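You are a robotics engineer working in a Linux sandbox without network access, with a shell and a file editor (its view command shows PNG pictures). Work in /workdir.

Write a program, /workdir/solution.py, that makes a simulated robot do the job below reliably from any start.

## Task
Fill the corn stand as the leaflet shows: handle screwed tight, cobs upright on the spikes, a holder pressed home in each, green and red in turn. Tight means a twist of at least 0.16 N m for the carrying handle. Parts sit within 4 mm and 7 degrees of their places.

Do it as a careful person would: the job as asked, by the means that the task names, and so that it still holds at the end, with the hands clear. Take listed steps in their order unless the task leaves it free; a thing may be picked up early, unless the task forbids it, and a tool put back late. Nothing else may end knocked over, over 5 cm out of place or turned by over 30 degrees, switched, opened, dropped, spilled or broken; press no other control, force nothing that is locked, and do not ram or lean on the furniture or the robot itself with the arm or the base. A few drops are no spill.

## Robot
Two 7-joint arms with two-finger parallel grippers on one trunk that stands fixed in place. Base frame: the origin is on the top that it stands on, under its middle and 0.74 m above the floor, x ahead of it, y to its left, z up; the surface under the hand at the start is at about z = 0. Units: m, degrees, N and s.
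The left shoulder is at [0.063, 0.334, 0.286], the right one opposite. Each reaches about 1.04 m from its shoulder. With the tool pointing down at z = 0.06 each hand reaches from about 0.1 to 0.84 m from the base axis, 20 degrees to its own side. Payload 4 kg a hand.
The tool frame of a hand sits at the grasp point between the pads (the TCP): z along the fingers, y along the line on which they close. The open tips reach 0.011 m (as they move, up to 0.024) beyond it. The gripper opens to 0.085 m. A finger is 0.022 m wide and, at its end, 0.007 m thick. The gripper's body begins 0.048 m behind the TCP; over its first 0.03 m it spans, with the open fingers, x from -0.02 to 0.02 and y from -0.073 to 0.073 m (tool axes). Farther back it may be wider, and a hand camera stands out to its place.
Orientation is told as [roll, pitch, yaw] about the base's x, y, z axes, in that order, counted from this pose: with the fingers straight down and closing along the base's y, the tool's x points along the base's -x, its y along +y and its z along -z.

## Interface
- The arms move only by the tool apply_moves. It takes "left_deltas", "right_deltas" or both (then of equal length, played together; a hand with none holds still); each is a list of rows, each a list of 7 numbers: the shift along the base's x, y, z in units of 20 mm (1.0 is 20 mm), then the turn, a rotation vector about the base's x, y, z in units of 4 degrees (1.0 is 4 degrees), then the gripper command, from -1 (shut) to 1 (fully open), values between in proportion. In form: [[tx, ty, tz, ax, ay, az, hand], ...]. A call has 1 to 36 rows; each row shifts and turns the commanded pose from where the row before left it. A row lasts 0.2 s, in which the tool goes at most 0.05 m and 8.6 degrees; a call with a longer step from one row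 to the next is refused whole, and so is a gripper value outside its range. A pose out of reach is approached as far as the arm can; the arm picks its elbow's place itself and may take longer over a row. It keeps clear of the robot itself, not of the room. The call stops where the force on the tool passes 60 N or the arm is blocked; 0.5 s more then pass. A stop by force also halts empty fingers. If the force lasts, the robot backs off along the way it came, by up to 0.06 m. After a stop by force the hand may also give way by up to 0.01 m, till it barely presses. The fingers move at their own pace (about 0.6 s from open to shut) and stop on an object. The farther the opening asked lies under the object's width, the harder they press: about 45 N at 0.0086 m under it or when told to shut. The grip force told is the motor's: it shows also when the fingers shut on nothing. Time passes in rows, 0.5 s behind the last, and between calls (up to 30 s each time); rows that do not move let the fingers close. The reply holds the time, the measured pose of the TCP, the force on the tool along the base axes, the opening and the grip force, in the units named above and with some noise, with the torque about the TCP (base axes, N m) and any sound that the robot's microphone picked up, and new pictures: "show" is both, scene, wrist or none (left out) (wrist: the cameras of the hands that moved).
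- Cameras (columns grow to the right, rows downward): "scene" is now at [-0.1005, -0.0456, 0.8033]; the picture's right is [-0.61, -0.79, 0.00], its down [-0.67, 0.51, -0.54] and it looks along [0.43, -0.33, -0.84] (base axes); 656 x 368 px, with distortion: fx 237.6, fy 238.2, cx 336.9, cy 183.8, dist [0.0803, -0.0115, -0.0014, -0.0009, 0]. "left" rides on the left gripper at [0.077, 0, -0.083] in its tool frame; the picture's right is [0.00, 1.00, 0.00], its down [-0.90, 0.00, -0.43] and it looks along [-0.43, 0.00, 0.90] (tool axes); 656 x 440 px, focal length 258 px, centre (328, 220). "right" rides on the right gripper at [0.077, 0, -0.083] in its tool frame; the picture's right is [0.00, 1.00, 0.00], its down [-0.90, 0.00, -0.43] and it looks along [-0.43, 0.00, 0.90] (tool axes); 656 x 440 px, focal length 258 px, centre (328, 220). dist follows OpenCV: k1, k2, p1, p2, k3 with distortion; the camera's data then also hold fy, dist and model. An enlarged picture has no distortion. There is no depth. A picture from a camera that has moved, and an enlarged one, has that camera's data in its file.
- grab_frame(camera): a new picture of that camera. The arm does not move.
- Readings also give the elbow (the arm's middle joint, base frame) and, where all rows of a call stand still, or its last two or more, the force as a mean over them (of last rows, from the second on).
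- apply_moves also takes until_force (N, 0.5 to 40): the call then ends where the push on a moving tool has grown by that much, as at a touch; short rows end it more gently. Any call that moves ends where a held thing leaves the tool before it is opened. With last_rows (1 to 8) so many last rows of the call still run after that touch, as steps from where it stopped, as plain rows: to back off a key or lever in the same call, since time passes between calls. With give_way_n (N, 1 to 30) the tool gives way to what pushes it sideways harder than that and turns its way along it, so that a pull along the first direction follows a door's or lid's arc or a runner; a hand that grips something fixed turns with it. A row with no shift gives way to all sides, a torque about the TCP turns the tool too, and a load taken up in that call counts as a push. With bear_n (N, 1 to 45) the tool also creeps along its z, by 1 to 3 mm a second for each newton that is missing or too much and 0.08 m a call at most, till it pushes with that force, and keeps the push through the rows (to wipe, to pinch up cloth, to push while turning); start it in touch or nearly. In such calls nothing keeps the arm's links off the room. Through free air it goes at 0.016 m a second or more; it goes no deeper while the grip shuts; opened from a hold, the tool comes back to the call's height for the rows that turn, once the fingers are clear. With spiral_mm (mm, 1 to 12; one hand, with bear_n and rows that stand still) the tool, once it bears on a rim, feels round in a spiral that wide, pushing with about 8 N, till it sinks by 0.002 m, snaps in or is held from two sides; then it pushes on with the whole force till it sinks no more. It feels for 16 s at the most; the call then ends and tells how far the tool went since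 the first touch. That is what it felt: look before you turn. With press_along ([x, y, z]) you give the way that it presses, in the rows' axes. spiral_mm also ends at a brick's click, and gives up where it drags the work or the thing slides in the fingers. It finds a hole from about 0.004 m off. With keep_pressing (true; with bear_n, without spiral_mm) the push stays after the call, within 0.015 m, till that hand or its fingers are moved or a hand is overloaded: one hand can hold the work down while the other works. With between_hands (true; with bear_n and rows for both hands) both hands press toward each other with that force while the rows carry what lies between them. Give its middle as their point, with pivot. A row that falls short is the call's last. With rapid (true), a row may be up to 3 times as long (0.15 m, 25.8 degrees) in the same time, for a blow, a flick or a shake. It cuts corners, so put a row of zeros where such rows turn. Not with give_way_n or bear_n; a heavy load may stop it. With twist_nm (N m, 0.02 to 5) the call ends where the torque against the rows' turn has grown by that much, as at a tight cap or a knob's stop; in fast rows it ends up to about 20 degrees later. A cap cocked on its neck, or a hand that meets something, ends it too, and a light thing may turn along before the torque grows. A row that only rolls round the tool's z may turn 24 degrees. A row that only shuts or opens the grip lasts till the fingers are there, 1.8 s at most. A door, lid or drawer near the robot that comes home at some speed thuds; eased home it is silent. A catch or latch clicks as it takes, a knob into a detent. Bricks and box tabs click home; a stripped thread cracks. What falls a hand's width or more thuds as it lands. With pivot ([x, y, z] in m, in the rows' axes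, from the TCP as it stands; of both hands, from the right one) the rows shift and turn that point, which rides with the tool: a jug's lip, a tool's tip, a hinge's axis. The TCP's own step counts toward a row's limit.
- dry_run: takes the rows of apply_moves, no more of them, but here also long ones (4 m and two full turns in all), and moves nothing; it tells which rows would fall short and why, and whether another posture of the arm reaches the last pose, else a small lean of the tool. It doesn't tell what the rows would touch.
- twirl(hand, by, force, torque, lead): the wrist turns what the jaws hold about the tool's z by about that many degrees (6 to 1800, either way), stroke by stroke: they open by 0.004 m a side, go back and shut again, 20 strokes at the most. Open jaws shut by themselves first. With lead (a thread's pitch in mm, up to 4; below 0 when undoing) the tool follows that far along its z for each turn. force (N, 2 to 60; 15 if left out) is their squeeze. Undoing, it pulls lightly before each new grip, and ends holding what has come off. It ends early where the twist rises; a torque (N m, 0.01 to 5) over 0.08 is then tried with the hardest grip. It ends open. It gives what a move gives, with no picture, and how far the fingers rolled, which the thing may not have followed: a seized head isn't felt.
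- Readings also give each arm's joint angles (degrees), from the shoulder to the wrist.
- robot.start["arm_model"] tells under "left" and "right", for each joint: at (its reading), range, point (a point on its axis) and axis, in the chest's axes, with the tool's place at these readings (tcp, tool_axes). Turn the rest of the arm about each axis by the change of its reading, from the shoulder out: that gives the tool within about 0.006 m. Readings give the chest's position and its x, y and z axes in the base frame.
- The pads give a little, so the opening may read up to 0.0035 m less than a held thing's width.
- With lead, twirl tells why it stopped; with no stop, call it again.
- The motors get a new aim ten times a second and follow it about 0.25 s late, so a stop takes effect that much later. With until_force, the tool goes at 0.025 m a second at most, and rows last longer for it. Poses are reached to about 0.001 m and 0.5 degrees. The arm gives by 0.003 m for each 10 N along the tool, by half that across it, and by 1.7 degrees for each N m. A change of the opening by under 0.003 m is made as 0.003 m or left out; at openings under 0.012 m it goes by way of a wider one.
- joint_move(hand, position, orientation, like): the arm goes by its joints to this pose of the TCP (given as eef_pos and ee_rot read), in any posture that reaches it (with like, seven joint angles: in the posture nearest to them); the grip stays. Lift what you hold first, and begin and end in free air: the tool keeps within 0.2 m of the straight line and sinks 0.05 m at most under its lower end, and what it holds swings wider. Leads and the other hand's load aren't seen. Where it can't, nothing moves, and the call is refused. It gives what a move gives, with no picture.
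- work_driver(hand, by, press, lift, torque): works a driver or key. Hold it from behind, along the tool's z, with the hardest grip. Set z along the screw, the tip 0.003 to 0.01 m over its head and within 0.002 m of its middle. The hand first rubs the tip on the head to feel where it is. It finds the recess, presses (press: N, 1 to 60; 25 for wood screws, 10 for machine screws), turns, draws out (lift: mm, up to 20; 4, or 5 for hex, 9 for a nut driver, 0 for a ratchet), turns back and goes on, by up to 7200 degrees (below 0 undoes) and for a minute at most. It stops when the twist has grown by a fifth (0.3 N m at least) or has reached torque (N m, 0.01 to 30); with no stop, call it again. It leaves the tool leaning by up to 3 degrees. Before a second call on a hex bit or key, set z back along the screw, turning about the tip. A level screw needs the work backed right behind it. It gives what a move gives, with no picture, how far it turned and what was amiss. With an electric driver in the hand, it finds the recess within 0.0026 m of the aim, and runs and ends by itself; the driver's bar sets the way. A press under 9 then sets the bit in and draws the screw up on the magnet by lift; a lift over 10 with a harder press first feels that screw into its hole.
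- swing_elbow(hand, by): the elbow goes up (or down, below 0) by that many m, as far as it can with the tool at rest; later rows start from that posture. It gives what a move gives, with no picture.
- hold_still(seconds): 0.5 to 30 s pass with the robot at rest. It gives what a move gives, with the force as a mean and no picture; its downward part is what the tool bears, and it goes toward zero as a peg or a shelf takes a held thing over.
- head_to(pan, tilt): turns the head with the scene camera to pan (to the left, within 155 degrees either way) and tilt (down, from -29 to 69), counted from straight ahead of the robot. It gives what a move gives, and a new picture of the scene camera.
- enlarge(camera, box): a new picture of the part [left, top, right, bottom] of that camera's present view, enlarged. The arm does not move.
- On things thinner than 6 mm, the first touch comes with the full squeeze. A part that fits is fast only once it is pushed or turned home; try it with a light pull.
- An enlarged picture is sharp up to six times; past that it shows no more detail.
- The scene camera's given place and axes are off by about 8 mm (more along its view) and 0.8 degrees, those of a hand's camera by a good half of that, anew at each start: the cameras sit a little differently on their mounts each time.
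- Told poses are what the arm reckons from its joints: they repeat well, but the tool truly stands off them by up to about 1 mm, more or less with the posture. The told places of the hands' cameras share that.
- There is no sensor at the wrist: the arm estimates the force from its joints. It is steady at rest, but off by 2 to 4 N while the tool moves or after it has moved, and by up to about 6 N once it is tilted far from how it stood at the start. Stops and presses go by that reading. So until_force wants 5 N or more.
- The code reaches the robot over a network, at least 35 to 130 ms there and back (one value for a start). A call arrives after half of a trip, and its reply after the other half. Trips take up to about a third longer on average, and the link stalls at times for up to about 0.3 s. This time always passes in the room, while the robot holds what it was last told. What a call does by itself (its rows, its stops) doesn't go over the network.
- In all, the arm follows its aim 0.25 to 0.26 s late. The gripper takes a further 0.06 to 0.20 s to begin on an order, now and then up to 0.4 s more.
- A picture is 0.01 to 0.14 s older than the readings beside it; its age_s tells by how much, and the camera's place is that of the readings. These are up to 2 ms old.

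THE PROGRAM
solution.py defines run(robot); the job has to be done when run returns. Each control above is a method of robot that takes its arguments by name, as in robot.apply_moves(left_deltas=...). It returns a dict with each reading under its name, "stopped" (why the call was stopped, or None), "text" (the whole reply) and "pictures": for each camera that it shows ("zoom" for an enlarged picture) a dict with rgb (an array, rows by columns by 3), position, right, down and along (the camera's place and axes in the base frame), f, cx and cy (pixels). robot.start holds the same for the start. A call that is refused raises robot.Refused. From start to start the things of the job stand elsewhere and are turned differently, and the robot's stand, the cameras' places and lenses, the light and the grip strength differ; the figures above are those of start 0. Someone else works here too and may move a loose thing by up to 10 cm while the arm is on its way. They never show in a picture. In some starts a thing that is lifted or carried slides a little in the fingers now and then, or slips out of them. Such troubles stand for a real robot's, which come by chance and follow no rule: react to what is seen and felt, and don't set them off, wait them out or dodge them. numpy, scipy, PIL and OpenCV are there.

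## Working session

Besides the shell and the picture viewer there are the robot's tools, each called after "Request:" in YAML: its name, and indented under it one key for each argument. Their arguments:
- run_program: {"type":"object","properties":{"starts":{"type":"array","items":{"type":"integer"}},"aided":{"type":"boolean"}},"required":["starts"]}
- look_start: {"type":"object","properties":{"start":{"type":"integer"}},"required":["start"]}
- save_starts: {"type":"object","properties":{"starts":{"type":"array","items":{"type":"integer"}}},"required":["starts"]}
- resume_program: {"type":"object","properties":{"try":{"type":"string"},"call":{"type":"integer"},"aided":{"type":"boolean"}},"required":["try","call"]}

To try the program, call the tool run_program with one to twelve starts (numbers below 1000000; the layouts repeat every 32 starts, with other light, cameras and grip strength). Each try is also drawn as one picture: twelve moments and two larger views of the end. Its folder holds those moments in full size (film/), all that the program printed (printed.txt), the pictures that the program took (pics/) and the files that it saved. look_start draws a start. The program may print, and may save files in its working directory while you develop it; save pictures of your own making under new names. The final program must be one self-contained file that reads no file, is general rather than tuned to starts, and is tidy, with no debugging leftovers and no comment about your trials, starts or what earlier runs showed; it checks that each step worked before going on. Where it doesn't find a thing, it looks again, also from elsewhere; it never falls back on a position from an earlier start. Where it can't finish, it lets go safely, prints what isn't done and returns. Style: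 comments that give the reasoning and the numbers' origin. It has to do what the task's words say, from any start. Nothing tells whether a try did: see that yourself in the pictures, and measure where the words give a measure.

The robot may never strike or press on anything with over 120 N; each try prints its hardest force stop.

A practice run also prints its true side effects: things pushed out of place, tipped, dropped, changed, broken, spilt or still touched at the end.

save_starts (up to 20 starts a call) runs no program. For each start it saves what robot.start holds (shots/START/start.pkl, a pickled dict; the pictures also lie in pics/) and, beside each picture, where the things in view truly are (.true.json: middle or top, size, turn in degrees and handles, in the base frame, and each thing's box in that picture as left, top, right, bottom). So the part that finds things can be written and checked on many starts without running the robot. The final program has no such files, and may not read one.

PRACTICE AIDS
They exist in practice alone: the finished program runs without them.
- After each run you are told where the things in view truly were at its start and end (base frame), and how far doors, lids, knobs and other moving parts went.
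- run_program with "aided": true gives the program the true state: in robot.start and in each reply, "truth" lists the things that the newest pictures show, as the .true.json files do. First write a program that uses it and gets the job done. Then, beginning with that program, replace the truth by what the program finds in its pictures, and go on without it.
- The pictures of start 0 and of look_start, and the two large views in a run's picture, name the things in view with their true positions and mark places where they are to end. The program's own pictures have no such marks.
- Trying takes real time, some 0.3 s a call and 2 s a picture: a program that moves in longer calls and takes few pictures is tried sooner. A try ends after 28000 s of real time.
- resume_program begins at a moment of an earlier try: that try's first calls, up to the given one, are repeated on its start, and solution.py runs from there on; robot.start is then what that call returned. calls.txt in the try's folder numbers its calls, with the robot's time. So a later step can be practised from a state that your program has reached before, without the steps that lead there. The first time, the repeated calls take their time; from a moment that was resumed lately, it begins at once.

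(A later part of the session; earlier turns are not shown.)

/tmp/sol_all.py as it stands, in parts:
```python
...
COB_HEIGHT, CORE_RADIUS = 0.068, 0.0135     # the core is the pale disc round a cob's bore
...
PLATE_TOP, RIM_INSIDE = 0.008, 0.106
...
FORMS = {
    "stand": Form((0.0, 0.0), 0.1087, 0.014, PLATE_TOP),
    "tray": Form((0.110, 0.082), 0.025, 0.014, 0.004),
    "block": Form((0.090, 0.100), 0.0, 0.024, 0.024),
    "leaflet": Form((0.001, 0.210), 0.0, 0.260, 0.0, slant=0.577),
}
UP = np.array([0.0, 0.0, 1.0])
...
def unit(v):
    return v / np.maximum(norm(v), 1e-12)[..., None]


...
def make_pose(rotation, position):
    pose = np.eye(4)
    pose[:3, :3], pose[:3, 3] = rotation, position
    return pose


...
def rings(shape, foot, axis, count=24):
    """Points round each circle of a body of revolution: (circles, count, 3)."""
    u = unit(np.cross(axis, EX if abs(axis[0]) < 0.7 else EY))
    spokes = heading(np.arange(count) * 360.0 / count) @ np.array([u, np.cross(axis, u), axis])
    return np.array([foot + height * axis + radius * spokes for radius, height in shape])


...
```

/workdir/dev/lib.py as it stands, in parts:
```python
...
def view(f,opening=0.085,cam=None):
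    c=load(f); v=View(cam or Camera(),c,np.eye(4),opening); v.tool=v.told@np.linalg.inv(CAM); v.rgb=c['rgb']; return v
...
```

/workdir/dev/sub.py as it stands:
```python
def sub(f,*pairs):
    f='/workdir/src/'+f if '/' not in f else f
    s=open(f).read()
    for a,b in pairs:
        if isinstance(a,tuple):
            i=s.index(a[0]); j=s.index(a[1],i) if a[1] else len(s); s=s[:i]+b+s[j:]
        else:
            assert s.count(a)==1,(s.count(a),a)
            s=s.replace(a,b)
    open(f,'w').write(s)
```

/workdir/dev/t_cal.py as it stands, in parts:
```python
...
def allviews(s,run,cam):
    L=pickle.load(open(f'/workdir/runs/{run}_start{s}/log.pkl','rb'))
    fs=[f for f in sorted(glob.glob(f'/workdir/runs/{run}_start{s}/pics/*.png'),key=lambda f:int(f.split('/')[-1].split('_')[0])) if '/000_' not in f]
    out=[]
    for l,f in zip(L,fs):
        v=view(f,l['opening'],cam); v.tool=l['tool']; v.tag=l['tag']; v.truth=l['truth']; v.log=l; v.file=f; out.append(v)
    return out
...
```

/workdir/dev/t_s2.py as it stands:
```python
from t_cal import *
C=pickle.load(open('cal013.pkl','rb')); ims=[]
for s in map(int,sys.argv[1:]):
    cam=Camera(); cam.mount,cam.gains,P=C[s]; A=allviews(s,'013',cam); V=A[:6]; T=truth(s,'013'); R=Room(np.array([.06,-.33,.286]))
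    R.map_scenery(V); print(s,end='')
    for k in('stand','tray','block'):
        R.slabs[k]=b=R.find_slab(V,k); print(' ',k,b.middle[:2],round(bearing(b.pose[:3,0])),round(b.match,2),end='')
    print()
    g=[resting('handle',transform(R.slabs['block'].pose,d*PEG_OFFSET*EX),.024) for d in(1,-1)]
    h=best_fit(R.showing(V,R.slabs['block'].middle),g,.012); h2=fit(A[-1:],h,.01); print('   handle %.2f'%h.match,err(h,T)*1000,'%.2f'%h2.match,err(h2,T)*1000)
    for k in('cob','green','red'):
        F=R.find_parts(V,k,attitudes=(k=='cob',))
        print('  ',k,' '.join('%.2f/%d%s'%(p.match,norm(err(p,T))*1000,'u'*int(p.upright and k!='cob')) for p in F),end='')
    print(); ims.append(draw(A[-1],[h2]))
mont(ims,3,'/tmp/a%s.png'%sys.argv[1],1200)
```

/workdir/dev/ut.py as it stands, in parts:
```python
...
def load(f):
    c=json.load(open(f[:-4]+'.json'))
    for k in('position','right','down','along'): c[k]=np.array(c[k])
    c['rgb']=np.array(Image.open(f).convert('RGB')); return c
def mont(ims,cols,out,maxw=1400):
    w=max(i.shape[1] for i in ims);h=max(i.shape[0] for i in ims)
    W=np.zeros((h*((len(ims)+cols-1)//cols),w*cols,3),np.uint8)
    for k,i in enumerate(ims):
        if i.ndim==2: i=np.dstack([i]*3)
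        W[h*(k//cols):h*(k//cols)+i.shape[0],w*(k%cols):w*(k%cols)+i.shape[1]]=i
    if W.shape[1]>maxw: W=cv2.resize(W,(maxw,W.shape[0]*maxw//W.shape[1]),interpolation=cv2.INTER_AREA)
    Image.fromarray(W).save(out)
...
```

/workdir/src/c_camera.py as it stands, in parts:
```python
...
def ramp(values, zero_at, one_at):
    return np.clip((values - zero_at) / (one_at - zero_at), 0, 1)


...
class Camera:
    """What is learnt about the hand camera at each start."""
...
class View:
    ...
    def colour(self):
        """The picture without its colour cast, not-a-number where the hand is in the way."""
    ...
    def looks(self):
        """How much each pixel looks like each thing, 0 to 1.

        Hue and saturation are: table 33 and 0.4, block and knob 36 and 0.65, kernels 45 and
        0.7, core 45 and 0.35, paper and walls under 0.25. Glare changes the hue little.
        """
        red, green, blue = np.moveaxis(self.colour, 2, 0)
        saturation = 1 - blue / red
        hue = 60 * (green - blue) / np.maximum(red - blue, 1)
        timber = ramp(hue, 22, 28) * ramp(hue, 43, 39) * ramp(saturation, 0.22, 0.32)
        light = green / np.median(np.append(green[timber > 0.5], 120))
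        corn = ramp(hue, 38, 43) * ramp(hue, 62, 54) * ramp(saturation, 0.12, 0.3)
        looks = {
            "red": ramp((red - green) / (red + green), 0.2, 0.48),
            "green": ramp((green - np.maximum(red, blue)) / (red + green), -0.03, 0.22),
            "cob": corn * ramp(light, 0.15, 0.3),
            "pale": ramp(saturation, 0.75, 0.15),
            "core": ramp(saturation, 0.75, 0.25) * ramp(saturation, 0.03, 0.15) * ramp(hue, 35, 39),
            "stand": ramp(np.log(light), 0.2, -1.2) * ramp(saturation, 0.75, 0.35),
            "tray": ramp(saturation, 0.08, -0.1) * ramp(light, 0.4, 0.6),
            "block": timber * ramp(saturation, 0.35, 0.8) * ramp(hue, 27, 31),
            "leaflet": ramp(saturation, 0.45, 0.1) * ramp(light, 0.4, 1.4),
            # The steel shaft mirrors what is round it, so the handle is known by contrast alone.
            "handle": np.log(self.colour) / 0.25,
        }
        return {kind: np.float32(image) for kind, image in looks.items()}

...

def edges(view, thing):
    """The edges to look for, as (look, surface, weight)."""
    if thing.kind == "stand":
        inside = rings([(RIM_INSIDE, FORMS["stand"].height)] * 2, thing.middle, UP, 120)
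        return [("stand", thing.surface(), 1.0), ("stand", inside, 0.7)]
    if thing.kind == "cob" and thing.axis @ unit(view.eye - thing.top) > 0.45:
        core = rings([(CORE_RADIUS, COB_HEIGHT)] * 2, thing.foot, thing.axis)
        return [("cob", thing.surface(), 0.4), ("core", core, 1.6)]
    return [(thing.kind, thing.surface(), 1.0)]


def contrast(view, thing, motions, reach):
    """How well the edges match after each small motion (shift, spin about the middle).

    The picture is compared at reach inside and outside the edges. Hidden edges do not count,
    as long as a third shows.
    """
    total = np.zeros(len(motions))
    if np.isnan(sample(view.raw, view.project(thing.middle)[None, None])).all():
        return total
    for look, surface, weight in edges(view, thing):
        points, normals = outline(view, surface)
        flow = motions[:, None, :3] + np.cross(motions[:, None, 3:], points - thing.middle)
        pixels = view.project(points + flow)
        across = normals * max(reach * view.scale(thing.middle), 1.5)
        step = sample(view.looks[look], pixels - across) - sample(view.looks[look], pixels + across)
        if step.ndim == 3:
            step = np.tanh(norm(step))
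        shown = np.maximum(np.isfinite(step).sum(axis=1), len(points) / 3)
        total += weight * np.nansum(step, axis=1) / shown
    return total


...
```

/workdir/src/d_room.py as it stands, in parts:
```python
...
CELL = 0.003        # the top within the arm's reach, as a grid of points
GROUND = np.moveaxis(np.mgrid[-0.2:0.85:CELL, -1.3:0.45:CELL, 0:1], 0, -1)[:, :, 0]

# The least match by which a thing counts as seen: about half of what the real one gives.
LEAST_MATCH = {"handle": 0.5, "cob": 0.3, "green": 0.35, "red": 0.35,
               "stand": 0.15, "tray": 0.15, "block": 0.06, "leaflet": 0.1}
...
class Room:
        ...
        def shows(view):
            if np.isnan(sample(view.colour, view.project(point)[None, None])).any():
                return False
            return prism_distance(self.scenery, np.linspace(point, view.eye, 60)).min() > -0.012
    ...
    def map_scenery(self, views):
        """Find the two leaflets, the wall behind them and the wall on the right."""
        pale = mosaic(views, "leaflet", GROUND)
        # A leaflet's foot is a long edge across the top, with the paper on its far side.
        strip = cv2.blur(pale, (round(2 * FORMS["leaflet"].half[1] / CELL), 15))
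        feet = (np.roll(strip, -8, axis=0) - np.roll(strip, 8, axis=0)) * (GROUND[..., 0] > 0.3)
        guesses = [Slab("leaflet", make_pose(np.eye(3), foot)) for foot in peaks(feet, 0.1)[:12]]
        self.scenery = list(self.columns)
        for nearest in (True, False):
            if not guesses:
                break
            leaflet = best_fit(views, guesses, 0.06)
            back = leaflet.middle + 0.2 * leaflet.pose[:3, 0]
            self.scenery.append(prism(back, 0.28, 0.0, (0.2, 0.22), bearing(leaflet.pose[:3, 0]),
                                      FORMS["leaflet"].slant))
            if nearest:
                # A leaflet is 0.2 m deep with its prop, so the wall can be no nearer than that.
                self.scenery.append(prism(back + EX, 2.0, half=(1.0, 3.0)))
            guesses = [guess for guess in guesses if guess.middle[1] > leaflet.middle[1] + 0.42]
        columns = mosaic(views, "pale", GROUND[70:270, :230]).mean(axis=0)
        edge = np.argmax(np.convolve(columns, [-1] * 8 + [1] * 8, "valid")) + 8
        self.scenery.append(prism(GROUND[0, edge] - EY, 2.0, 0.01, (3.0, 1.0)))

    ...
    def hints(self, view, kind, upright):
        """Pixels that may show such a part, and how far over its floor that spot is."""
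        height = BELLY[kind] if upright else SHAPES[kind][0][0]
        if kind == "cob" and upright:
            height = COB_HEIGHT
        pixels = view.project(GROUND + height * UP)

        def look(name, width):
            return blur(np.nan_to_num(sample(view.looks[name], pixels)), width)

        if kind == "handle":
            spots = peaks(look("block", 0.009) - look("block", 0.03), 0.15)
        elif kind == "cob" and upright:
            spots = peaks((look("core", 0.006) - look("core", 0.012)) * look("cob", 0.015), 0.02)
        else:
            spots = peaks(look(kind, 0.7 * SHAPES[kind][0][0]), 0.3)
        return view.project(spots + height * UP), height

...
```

View /tmp/a.png

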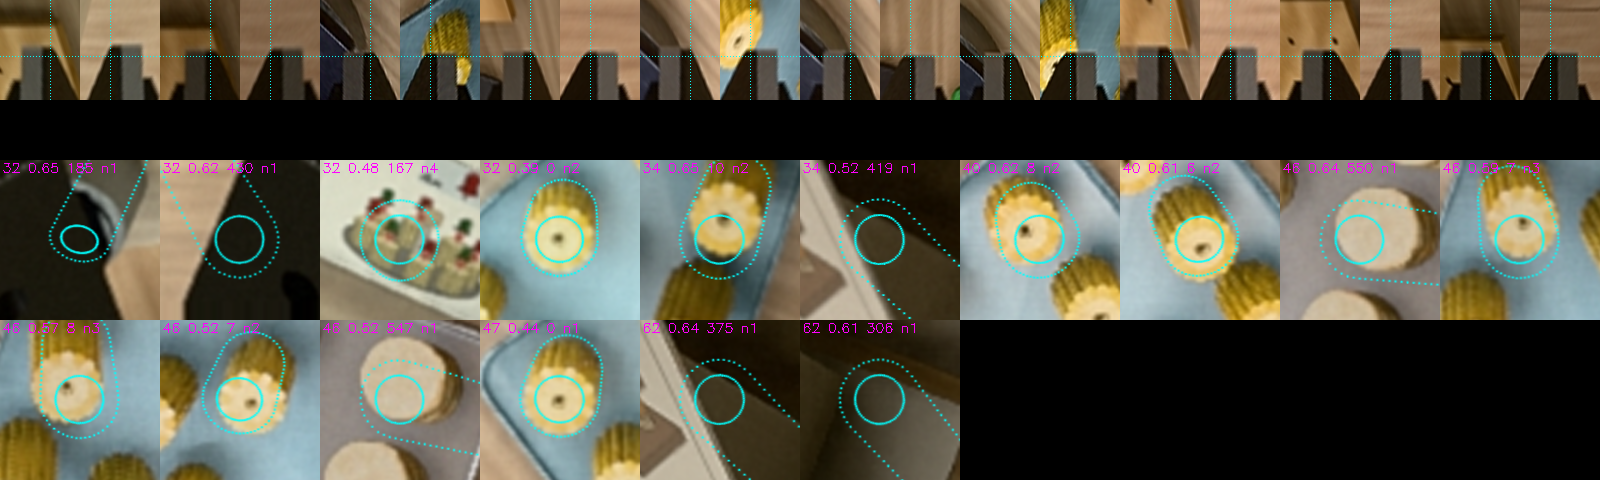

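```bash
cd /workdir/dev && python3 - <<'EOF'
from sub import sub
sub('c_camera.py',(('def edges(view','def contrast'),'''def edges(view, thing):
    """The edges to look for, as (look, surface, the step in that look that is usual there)."""
    def circle(radius, centre, axis):
        return rings([(radius, 0.0)] * 2, centre, axis, 72)

    if thing.kind == "stand":
        inside = circle(RIM_INSIDE, thing.middle + FORMS["stand"].height * UP, UP)
        return [("stand", thing.surface(), 0.5), ("stand", inside, 0.5)]
    if thing.kind == "block":
        return [("block", thing.surface()[[1, 1]], 0.4)]    # its top: the sides are in shade
    if thing.kind == "cob" and thing.axis @ unit(view.eye - thing.top) > 0.45:
        return [("cob", thing.surface(), 0.8),
                ("pale", circle(CORE_RADIUS, thing.top, thing.axis), 0.25),
                ("dark", circle(0.003, thing.top - 0.002 * thing.axis, thing.axis), 0.4)]
    return [(thing.kind, thing.surface(), 0.8)]


'''),
('''    for look, surface, weight in edges(view, thing):''','''    marks = edges(view, thing)
    for look, surface, usual in marks:'''),
('''        total += weight * np.nansum(step, axis=1) / shown
''','''        total += np.tanh(np.nansum(step, axis=1) / shown / usual) / len(marks)
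'''),
('''    as long as a third shows.
''','''    as long as a third shows. One strong edge can't make up for a missing one.
'''),
(('            "core": ramp','            "stand"'),'''            "dark": -np.log(light),
'''),
('''"cob": corn * ramp(light, 0.15, 0.3),''','''"cob": corn * ramp(chroma, 0.15, 0.35),'''),
(('            "block": timber','            "leaflet"'),'''            "block": ramp(chroma, 0.3, 1.5) * ramp(hue, 24, 29),
'''),
('''        corn = ramp''','''        chroma = light * (red - blue) / green
        corn = ramp'''))
sub('d_room.py',('np.mgrid[-0.2:0.85:CELL','np.mgrid[-0.1:0.8:CELL'),('GROUND[70:270, :230]','GROUND[30:230, :230]'),
('''(look("core", 0.006) - look("core", 0.012)) * look("cob", 0.015), 0.02)''','''(look("pale", 0.006) - look("pale", 0.011)) * look("cob", 0.01) ** 2, 0.01)'''),
('''look("block", 0.009) - look("block", 0.03), 0.15)''','''look("pale", 0.03) - look("pale", 0.009), 0.12)'''),
('''"handle": 0.5, "cob": 0.3,''','''"handle": 0.45, "cob": 0.25,'''))
EOF
sed -i "s/print(' ',k,b.middle\[:2\],round(bearing(b.pose\[:3,0\])),round(b.match,2),end='')/print(' ',k,b.middle[:2] if k=='block' else '',round(bearing(b.pose[:3,0])),round(b.match,2),end='')/; s/^    print()$//" t_s2.py
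(python3 t_s2.py 32 34 37 38 39 > /tmp/o1 2>&1 & sleep 1; python3 t_s2.py 40 41 46 47 62 > /tmp/o2 2>&1; wait; cat /tmp/o1 /tmp/o2 | sed 's/ 0\./ ./g')
python3 - <<'EOF'
from t_cal import *
C=pickle.load(open('cal013.pkl','rb'))
cam=Camera(); cam.mount,cam.gains,P=C[32]; A=allviews(32,'013',cam)[:1]
x=np.load('cal0.npy'); c0=Camera(); c0.mount=make_pose(Rotation.from_rotvec(x[3:6]).as_matrix(),x[:3])
A+=[view('../runs/005_start0/pics/007_right.png',.0315,c0),view('../runs/010_start0/pics/099_right.png',.0152,c0),view('../runs/006_start0/pics/060_right.png',.058,c0)]
ims=[]
for v in A:
    im=(255*(v.rgb/255)**.6).astype(np.uint8); m=np.isnan(v.colour[...,0]); im[m,2]=160; ims.append(im[200:])
mont(ims,2,'/tmp/a.png')
EOF
```

```text
32  stand  0 .7  tray  2 .57  block [ .301  -0.6033] 90 .26   handle .51 [-79.1624  68.6664  -0.5   ] .00 [-79.1624  68.6664  -0.5   ]
   cob .76/1 .73/0 .72/0 .72/1 .70/1 .68/0 .58/0 .42/0 .31/304 .26/246   green .78/2 .74/1 .73/0 .73/1   red .76/2 .74/106 .71/0 .60/1
34  stand  0 .71  tray  1 .75  block [ .1323 -0.0972] -2 .28   handle .55 [-186.9239  516.7414   -0.5   ] .00 [-186.9239  516.7414   -0.5   ]
   cob .79/0 .79/0 .78/0 .74/0 .71/1 .58/22 .50/226 .35/25 .28/183 .28/331 .27/296 .25/204   green .76/0 .76/2 .74/1 .73/1   red .76/355 .75/1 .74/1 .70/2 .41/390
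37  stand  0 .74  tray  -9 .65  block [0.3348 .3532] 0 .31   handle .00 [  64.7761 1213.6287   -0.5   ] .00 [  64.7761 1213.6287   -0.5   ]
   cob .86/1 .84/0 .82/1 .82/1 .80/0 .76/1 .75/0 .72/0 .40/257 .31/316   green .79/2 .79/1 .77/1 .50/2   red .79/0 .78/1 .77/1 .62/1 .41/448
38  stand  0 .75  tray  180 .67  block [ .3099 -0.8142] 0 .24   handle .78 [-0.1111  .4444 -0.5   ] .62 [ .7222  .4444 -0.5   ]
   cob .77/0 .75/0 .74/1 .74/0 .72/1 .71/0 .70/0 .68/0 .30/226   green .79/0 .77/0 .76/0 .68/2   red .78/1 .78/1 .77/1 .75/1
39  stand  0 .75  tray  -2 .64  block [ .3107 -0.8031] 0 .25   handle .80 [ 1.      .5556 -0.5   ] .69 [ 1.      .3472 -0.5   ]
   cob .76/1 .76/2 .74/2 .73/1 .69/0 .66/0 .64/1 .57/0 .31/223 .29/339 .26/290   green .78/1 .75/1 .74/0 .57/1   red .77/322 .76/179 .75/0 .73/0
40  stand  0 .64  tray  0 .68  block [ .1629 -0.1293] 91 .24   handle .70 [-136.2466  425.392    -0.5   ] .00 [-136.2466  425.392    -0.5   ]
   cob .66/1 .63/23 .55/1 .53/0 .39/27 .33/21 .32/201 .29/246 .25/33   green .74/0 .71/1 .65/0   red .76/3 .75/1 .74/0 .74/2 .36/565
41  stand  0 .76  tray  1 .67  block [0.4864 .4905] 60 .34   handle .00 [ 148.6802 1331.6758   -0.5   ] .00 [ 148.6802 1331.6758   -0.5   ]
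   cob .85/1 .81/1 .75/2 .74/0 .72/1 .71/2 .69/0 .69/2 .35/150 .32/261 .30/187   green .80/0 .79/2 .78/3 .75/1   red .81/335 .77/2 .73/1 .70/95
46  stand  0 .71  tray  0 .66  block [ .2837 -0.7991] -2 .24   handle .77 [-0.6915 -0.3806 -0.5   ] .65 [ .4544 -0.1722 -0.5   ]
   cob .69/0 .69/1 .68/0 .68/1 .64/1 .60/2 .58/1 .52/0 .30/258 .29/289   green .76/2 .74/1 .68/0 .60/1   red .78/1 .76/0 .74/2 .64/334
47  stand  0 .54  tray  -5 .69  block [ .3309 -0.6134] 90 .24   handle .55 [-25.1153 -38.9442  -0.5   ] .27 [-16.9903 -36.5483  -0.5   ]
   cob .78/0 .77/0 .72/0 .71/0 .71/0 .71/0 .65/1 .49/238 .47/0 .29/283 .26/195   green .76/1 .74/0 .71/2 .68/0   red .77/0 .74/2 .72/1 .67/1 .35/573
62  stand  0 .75  tray  3 .72  block [ .2991 -0.607 ] 90 .26   handle .57 [-68.9213 -54.4987  -0.5   ] .29 [-73.6088 -44.1862  -0.5   ]
   cob .83/1 .81/1 .81/0 .80/1 .79/1 .76/1 .71/1 .66/1 .54/230 .26/189 .26/197   green .78/1 .78/1 .77/0 .77/1   red .82/0 .78/1 .78/1u .62/1 .45/540 .36/509 .36/959
```

View /tmp/a.png

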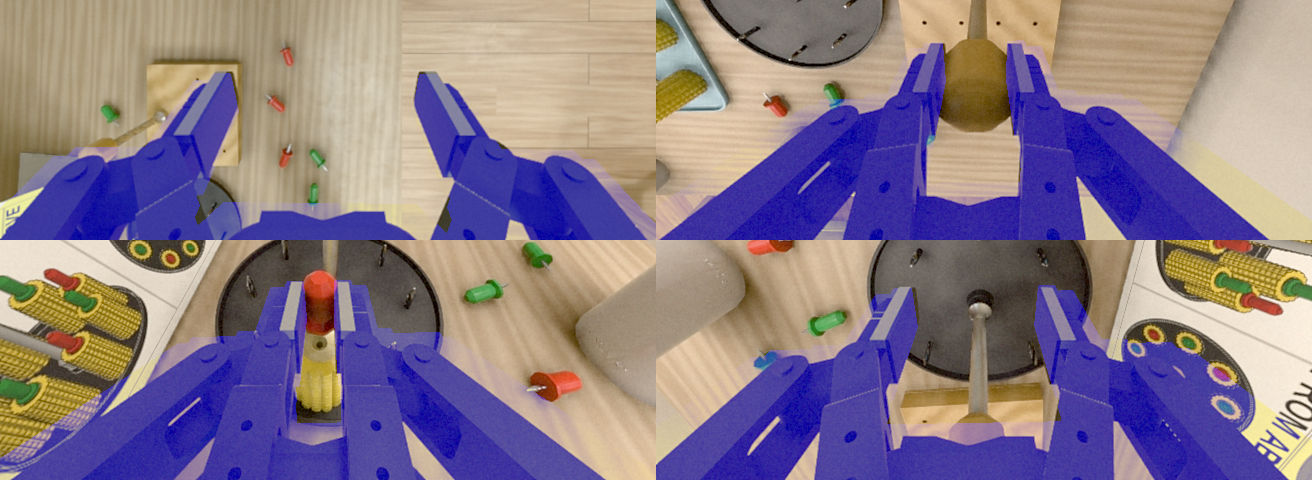

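```bash
cd /workdir && wc -l src/*.py dev/*.py && cat src/a_head.py src/b_arm.py
```

```text
  252 src/a_head.py
  174 src/b_arm.py
  210 src/c_camera.py
  233 src/d_room.py
  202 src/e_plan.py
   77 dev/base.py
   23 dev/cal0.py
   18 dev/collect1.py
   55 dev/collect2.py
   26 dev/lib.py
   10 dev/mont.py
   21 dev/mos.py
   10 dev/sub.py
   23 dev/t_cal.py
   28 dev/t_cal2.py
   15 dev/t_s2.py
   29 dev/t_survey.py
   40 dev/ut.py
 1446 total
"""Fill the corn stand: screw in the handle, set eight cobs on the spikes, press a holder into each.

The right arm does all the work, seen through its own hand camera; the left one is parked.

1. Survey the top, calibrate the hand camera on the stand's spikes, and map the parts and what
   the arm must keep off (walls, leaflets, tray, block).
2. Move each part in the same way: look, plan grasp and seat together, look again from just over
   it, lift, measure how it sits in the fingers and where the seat is, press it in, look at the
   result. A part that is lost or has moved is searched for and taken again.
3. Holders lie on their sides. They are taken with the hand leaning one way and pressed in with
   it leaning the other way; one that lies awkwardly is first laid down on a free spot.

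Units are m, degrees and N. A pose is a 4 x 4 matrix in the base frame.
"""
import itertools
from collections import namedtuple
from dataclasses import dataclass, replace
from functools import cached_property, lru_cache

import cv2
import numpy as np
from scipy import ndimage
from scipy.optimize import least_squares
from scipy.spatial.transform import Rotation

# ---------------------------------------------------------------------------------------------
# The kit. Its sizes are measured in enlarged pictures. Each part is a body of revolution, given
# as (radius, height over its foot); a holder's foot is the underside of its flange.
# ---------------------------------------------------------------------------------------------
HOLDER_SHAPE = ((0.0108, 0.0), (0.0108, 0.003), (0.0069, 0.0053), (0.0078, 0.013),
                (0.0078, 0.029), (0.0045, 0.0345))
SHAPES = {
    "handle": ((0.011, 0.0), (0.011, 0.013), (0.006, 0.019), (0.006, 0.113), (0.009, 0.113),
               (0.0157, 0.121), (0.0157, 0.146), (0.009, 0.153)),
    "cob": ((0.022, 0.0), (0.022, 0.068)),
    "green": HOLDER_SHAPE,
    "red": HOLDER_SHAPE,
}
COLOURS = ("green", "red")
COB_HEIGHT, CORE_RADIUS = 0.068, 0.0135     # the core is the pale disc round a cob's bore
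PIN_LENGTH = 0.016
PLATE_TOP, RIM_INSIDE = 0.008, 0.106
SPIKE_RING, SPIKE_TOP = 0.077, 0.0385
THREAD_START, THREAD_END, THREAD_PITCH_MM = 0.021, 0.016, 1.25   # heights of the handle's foot
PEG_OFFSET = 0.05           # the handle's peg, from the middle of the block
BELLY = {"handle": 0.1335, "cob": 0.034, "green": 0.017, "red": 0.017}  # middle of the body
LYING_SLOPE = {"handle": 2.0, "cob": 0.0, "green": -7.0, "red": -7.0}   # from foot to top

# The larger things are rectangles of these half sizes, grown by a radius, with the heights of
# their edges and floors. A leaflet stands at 60 degrees, hence its slant.
Form = namedtuple("Form", "half radius height floor slant", defaults=[0.0])
FORMS = {
    "stand": Form((0.0, 0.0), 0.1087, 0.014, PLATE_TOP),
    "tray": Form((0.110, 0.082), 0.025, 0.014, 0.004),
    "block": Form((0.090, 0.100), 0.0, 0.024, 0.024),
    "leaflet": Form((0.001, 0.210), 0.0, 0.260, 0.0, slant=0.577),
}

UP = np.array([0.0, 0.0, 1.0])
EX, EY = np.array([1.0, 0.0, 0.0]), np.array([0.0, 1.0, 0.0])
TOOL_DOWN = np.diag([-1.0, 1.0, -1.0])      # the tool's axes at roll = pitch = yaw = 0


class Trouble(Exception):
    """A step did not work; the caller looks again and retries."""


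# ---------------------------------------------------------------------------------------------
# Geometry
# ---------------------------------------------------------------------------------------------
def norm(v):
    return np.linalg.norm(v, axis=-1)


def unit(v):
    return v / np.maximum(norm(v), 1e-12)[..., None]


def heading(degrees):
    a = np.radians(degrees)
    return np.stack([np.cos(a), np.sin(a), np.zeros_like(a)], axis=-1)


def bearing(v):
    return np.degrees(np.arctan2(v[..., 1], v[..., 0]))


def wrap(degrees, period=360.0):
    return (degrees + period / 2) % period - period / 2


def angle_between(a, b):
    return np.degrees(np.arccos(np.clip(a @ b, -1.0, 1.0)))


def turn(axis, degrees):
    return cv2.Rodrigues(np.asarray(axis, float) * np.radians(degrees))[0]


def at_height(point, z):
    return np.array([point[0], point[1], z])


def make_pose(rotation, position):
    pose = np.eye(4)
    pose[:3, :3], pose[:3, 3] = rotation, position
    return pose


def transform(pose, points):
    return points @ pose[:3, :3].T + pose[:3, 3]


def shifted(pose, offset):
    return make_pose(pose[:3, :3], pose[:3, 3] + offset)


def difference(a, b):
    """The shift and the rotation vector (degrees) that lead from pose a to pose b."""
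    rotation = Rotation.from_matrix(b[:3, :3] @ a[:3, :3].T)
    return b[:3, 3] - a[:3, 3], rotation.as_rotvec(degrees=True)


def leaning(camera_side, lean=0.0):
    """Tool axes with the camera toward that bearing and the fingers swung up toward it by lean."""
    return turn(UP, camera_side + 180.0) @ turn(EY, lean) @ TOOL_DOWN


def rings(shape, foot, axis, count=24):
    """Points round each circle of a body of revolution: (circles, count, 3)."""
    u = unit(np.cross(axis, EX if abs(axis[0]) < 0.7 else EY))
    spokes = heading(np.arange(count) * 360.0 / count) @ np.array([u, np.cross(axis, u), axis])
    return np.array([foot + height * axis + radius * spokes for radius, height in shape])


@dataclass(eq=False)
class Part:
    kind: str
    foot: np.ndarray
    axis: np.ndarray            # from the foot to the top
    match: float = 0.0          # how well its outline fitted the picture, 0 to 1

    @property
    def shape(self):
        return SHAPES[self.kind]

    @property
    def top(self):
        return self.foot + self.shape[-1][1] * self.axis

    @property
    def middle(self):
        return (self.foot + self.top) / 2

    @property
    def nose(self):
        """The end that meets the seat first."""
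        return self.foot - (PIN_LENGTH if self.kind in COLOURS else 0.0) * self.axis

    @property
    def radius(self):
        return max(radius for radius, _ in self.shape)

    @property
    def upright(self):
        return self.axis[2] > 0.8

    def moved(self, pose):
        return replace(self, foot=transform(pose, self.foot), axis=pose[:3, :3] @ self.axis)

    def surface(self):
        return rings(self.shape, self.foot, self.axis)

    def points(self):
        radii, heights = np.transpose(self.shape)
        levels = np.linspace(0.0, heights[-1], 8)
        shape = zip(np.interp(levels, heights, radii), levels)
        return np.vstack([rings(shape, self.foot, self.axis, 12).reshape(-1, 3), self.nose])

    def prism(self):
        span = self.top - self.nose
        height = max(self.top[2], self.foot[2]) + self.radius * norm(self.axis[:2])
        return prism((self.top + self.nose) / 2, height, self.radius,
                     (norm(span[:2]) / 2, 0.0), bearing(span))


@dataclass(eq=False)
class Slab:
    """The stand, the cobs' tray, the handle's block or a leaflet."""
    kind: str
    pose: np.ndarray
    match: float = 0.0

    @property
    def middle(self):
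        return self.pose[:3, 3]

    def moved(self, pose):
        return replace(self, pose=pose @ self.pose)

    def surface(self):
        form = FORMS[self.kind]
        spokes = heading(np.arange(1.5, 360.0, 3.0))
        edge = np.sign(spokes) * (*form.half, 0.0) + form.radius * spokes
        return transform(self.pose, np.array([edge, edge + form.height * (UP + form.slant * EX)]))

    def prism(self, height=None):
        form = FORMS[self.kind]
        return prism(self.middle, height or form.height, form.radius, form.half,
                     bearing(self.pose[:3, 0]), form.slant)

    def covers(self, point, margin=0.0):
        return footprint_distance(self.prism(), point).item() < -margin


def resting(kind, point, floor, direction=None):
    """A part on a floor with its thickest stretch over a point: upright, or lying toward direction."""
    if direction is None:
        return Part(kind, at_height(point, floor), UP)
    axis = turn(np.cross(heading(direction), UP), LYING_SLOPE[kind]) @ heading(direction)
    return Part(kind, at_height(point - BELLY[kind] * axis, floor + SHAPES[kind][0][0]), axis)


def prism(centre, height, radius=0.0, half=(0.0, 0.0), yaw=0.0, slant=0.0):
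    """An obstacle that stands on the top: a rectangle grown by a radius, up to a height.

    It leans along its first axis by slant for each unit of height.
    """
    return np.array([centre[0], centre[1], *heading(yaw)[:2], *half, radius, slant, height])


def footprint_distance(prisms, points):
    """Signed level distance of each point from each prism's outline: (prisms, points)."""
    x, y, cos, sin, half_u, half_v, radius, slant, _ = np.reshape(prisms, (-1, 9)).T[:, :, None]
    px, py, pz = np.reshape(points, (-1, 3)).T
    u = np.abs((px - x) * cos + (py - y) * sin - slant * pz) - half_u
    v = np.abs((py - y) * cos - (px - x) * sin) - half_v
    return corner_distance(u, v) - radius


def prism_distance(prisms, points):
    """Signed distance of each point from each prism: (prisms, points)."""
    above = np.reshape(points, (-1, 3))[:, 2] - np.reshape(prisms, (-1, 9))[:, 8:]
    return corner_distance(footprint_distance(prisms, points), above)


def corner_distance(u, v):
    """Signed distance from the quadrant in which u and v are both negative."""
    outside = np.sqrt(np.maximum(u, 0) ** 2 + np.maximum(v, 0) ** 2)
    return outside + np.minimum(np.maximum(u, v), 0)


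# ---------------------------------------------------------------------------------------------
# The hand and the arm
# ---------------------------------------------------------------------------------------------
FULLY_OPEN = 0.085
PAD_HALF = 0.011
CAMERA_AT = np.array([0.077, 0.0, -0.083])      # nominal, in the tool frame


def tip_reach(opening):
    """How far the tips reach past the TCP: they ride on 57.5 mm links, 11 mm when fully open."""
    return np.sqrt(0.0575 ** 2 - (opening / 2 - 0.0055) ** 2) - 0.033


def hand_solids(opening):
    """The hand as convex solids in the tool frame, measured in side views of the other hand.

    Each solid lies between two rectangles, given as (x from, x to, y from, y to, z).
    """
    gap, tip = opening / 2, tip_reach(opening)

    def box(x0, x1, y0, y1, z0, z1):
        return (x0, x1, y0, y1, z0), (x0, x1, y0, y1, z1)

    finger = [
        box(-PAD_HALF, PAD_HALF, gap, gap + 0.007, tip, tip - 0.038),
        box(-PAD_HALF, PAD_HALF, gap + 0.002, gap + 0.0135, tip - 0.005, tip - 0.040),
        box(-0.0145, 0.0145, gap + 0.001, gap + 0.032, tip - 0.040, tip - 0.058),
        ((-0.02, 0.02, gap + 0.001, gap + 0.015, tip - 0.044), (-0.02, 0.02, 0.006, 0.02, -0.08)),
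        ((-0.016, 0.016, gap + 0.015, gap + 0.034, tip - 0.044),
         (-0.018, 0.018, 0.048, 0.066 + gap / 6, -0.065)),
        box(-0.018, 0.018, 0.040, 0.066 + gap / 6, -0.065, -0.092),
    ]
    mirrored = [tuple((x0, x1, -y1, -y0, z) for x0, x1, y0, y1, z in solid) for solid in finger]
    return finger + mirrored + [
        ((-0.02, 0.02, -0.022, 0.022, -0.047), (-0.02, 0.02, -0.048, 0.048, -0.080)),  # palm
        box(-0.056, -0.030, -0.020, 0.020, -0.077, -0.117),     # box on the back of the hand
        box(0.062, 0.099, -0.015, 0.015, -0.079, -0.116),       # camera
        box(0.035, 0.081, -0.047, 0.047, -0.137, -0.161),       # ledge over the camera
    ]


def solid_points(solid, spacing):
    """Points on the surface of one of the hand's solids."""
    near, far = np.array(solid)
    sizes = near[1] - near[0], near[3] - near[2], near[4] - far[4]
    steps = [np.linspace(0, 1, int(np.ceil(size / spacing)) + 1) for size in sizes]
    grid = np.array(list(itertools.product(*steps)))
    u, v, w = grid[((grid == 0) | (grid == 1)).any(axis=1)].T
    x0, x1, y0, y1, z = (near + w[:, None] * (far - near)).T
    return np.stack([x0 + u * (x1 - x0), y0 + v * (y1 - y0), z], axis=1)


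@lru_cache(maxsize=None)
def hand_points(opening_mm):
    """The hand's surface, sampled closely enough that no part or spike fits between the points."""
    solids = [solid_points(solid, 0.012) for solid in hand_solids(opening_mm / 1000)]
    barrel = [(0.039, -back) for back in np.arange(0.095, 0.25, 0.02)]
    return np.vstack(solids + [rings(barrel, np.zeros(3), UP, 16).reshape(-1, 3)])


class Kinematics:
    """The right arm with its elbow straight up: a turret, two links and a ball wrist.

    The joints' sideways offsets cancel to about 1 mm, which is ample for choosing postures.
    """

    def __init__(self, start):
        model = start["arm_model"]["right"]
        points, axes = np.array(model["point"]), np.array(model["axis"])
        self.shoulder = at_height(points[0], points[1][2]) + start["chest position"]
        self.upper = abs((points[3] - points[1]) @ axes[2])
        self.fore = abs((points[5] - points[3]) @ axes[4])
        self.hand = abs((model["tcp"] - points[5]) @ axes[6])
        # Keep off the stops: the arm's own choice of elbow differs by a few degrees.
        margin = np.array([10.0, 5.0, 0.0, 3.0, 10.0, 5.0, 10.0])
        self.low, self.high = np.transpose(model["range"]) + [margin, -margin]
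        self.low[3] = 20.0      # a straighter elbow follows a line badly

    def forward(self, q):
        """The tool's pose, the elbow and the wrist at these joint angles."""
        upper = turn(UP, q[0]) @ turn(EY, q[1])
        fore = upper @ turn(UP, -q[2]) @ turn(EY, q[3])
        tool = fore @ turn(UP, -q[4]) @ turn(EY, q[5]) @ turn(UP, 180.0 - q[6])
        elbow = self.shoulder + self.upper * upper[:, 2]
        wrist = elbow + self.fore * fore[:, 2]
        return make_pose(tool, wrist + self.hand * tool[:, 2]), elbow, wrist

    def postures(self, pose):
        """The joint angles that reach a pose: at most two, with the wrist bent either way."""
        wrist = pose[:3, 3] - self.hand * pose[:3, 2] - self.shoulder
        cos = (wrist @ wrist - self.upper ** 2 - self.fore ** 2) / (2 * self.upper * self.fore)
        if abs(cos) >= 1:
            return []
        bend = np.arccos(cos)
        inner = np.arctan2(self.fore * np.sin(bend), self.upper + self.fore * cos)
        pan = bearing(wrist)
        lift, bend = np.degrees([np.arctan2(norm(wrist[:2]), wrist[2]) - inner, bend])
        rest = (turn(UP, pan) @ turn(EY, lift + bend)).T @ pose[:3, :3]
        roll, pitch = -bearing(rest[:, 2]), angle_between(rest[:, 2], UP)
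        spin = bearing(rest[2])
        both = wrap(np.array([[pan, lift, 0.0, bend, roll, pitch, spin],
                              [pan, lift, 0.0, bend, roll + 180, -pitch, spin + 180]]))
        return [q for q in both if np.all((q >= self.low) & (q <= self.high))]

    def continued(self, q, pose):
        """The posture in which a short straight move from q to the pose ends, or None."""
        for other in self.postures(pose):
            if np.abs(other - q).max() < 50:
                return other
        return None


class Arm:
    """Motion commands for one hand. It keeps the commanded pose, since rows add to that."""

    def __init__(self, robot, side):
        self.robot, self.side = robot, side
        self.reading = robot.start
        self.aim = self.pose
        self.jaws = self.opening

    @property
    def pose(self):
        angles = Rotation.from_euler("xyz", self.reading[self.side + "_ee_rot"], degrees=True)
        return make_pose(angles.as_matrix() @ TOOL_DOWN, self.reading[self.side + "_eef_pos"])

    @property
    def joints(self):
        return np.array(self.reading[self.side + "_joint angles"])

    @property
    def opening(self):
        return self.reading[self.side + "_opening"]

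    @property
    def force(self):
        return np.array(self.reading[self.side + "_ft_force"])

    def rows(self, shift, spin, count, **options):
        """Play equal rows that make up a shift and a turn; gives why they stopped, if they did."""
        grip = np.clip(2 * self.jaws / FULLY_OPEN - 1, -1, 1)
        row = [float(v) for v in (*(shift / count / 0.02), *(spin / count / 4), grip)]
        self.reading = self.robot.apply_moves(**{self.side + "_deltas": [row] * count}, **options)
        return self.reading["stopped"]

    def line(self, goal, step=0.03, **options):
        """Go straight to a pose, by step a row; gives why the arm stopped short, if it did."""
        shift, spin = difference(self.aim, goal)
        count = int(np.clip(np.ceil(max(norm(shift) / step, norm(spin) / 8.0)), 1, 36))
        stopped = self.rows(shift, spin, count, **options)
        if not stopped:
            self.aim = goal
        elif "row's line" in stopped:
            way = unit(shift)
            self.aim = shifted(goal, way * (difference(goal, self.pose)[0] @ way))
        else:
            self.aim = self.pose
        return stopped

    def grip(self, opening):
        self.jaws = opening
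        self.rows(np.zeros(3), np.zeros(3), 1)

    def swing(self, goal, posture):
        """Go to a pose by the joints; gives why the arm stopped short, if it did."""
        # A hair's turn keeps a level tool off the pole of the roll, pitch, yaw angles.
        angles = Rotation.from_matrix(goal[:3, :3] @ turn(EY, 1e-3) @ TOOL_DOWN)
        self.reading = self.robot.joint_move(
            hand=self.side, position=goal[:3, 3].tolist(),
            orientation=angles.as_euler("xyz", degrees=True).tolist(), like=posture.tolist())
        self.aim = self.pose if self.reading["stopped"] else goal
        return self.reading["stopped"]
```

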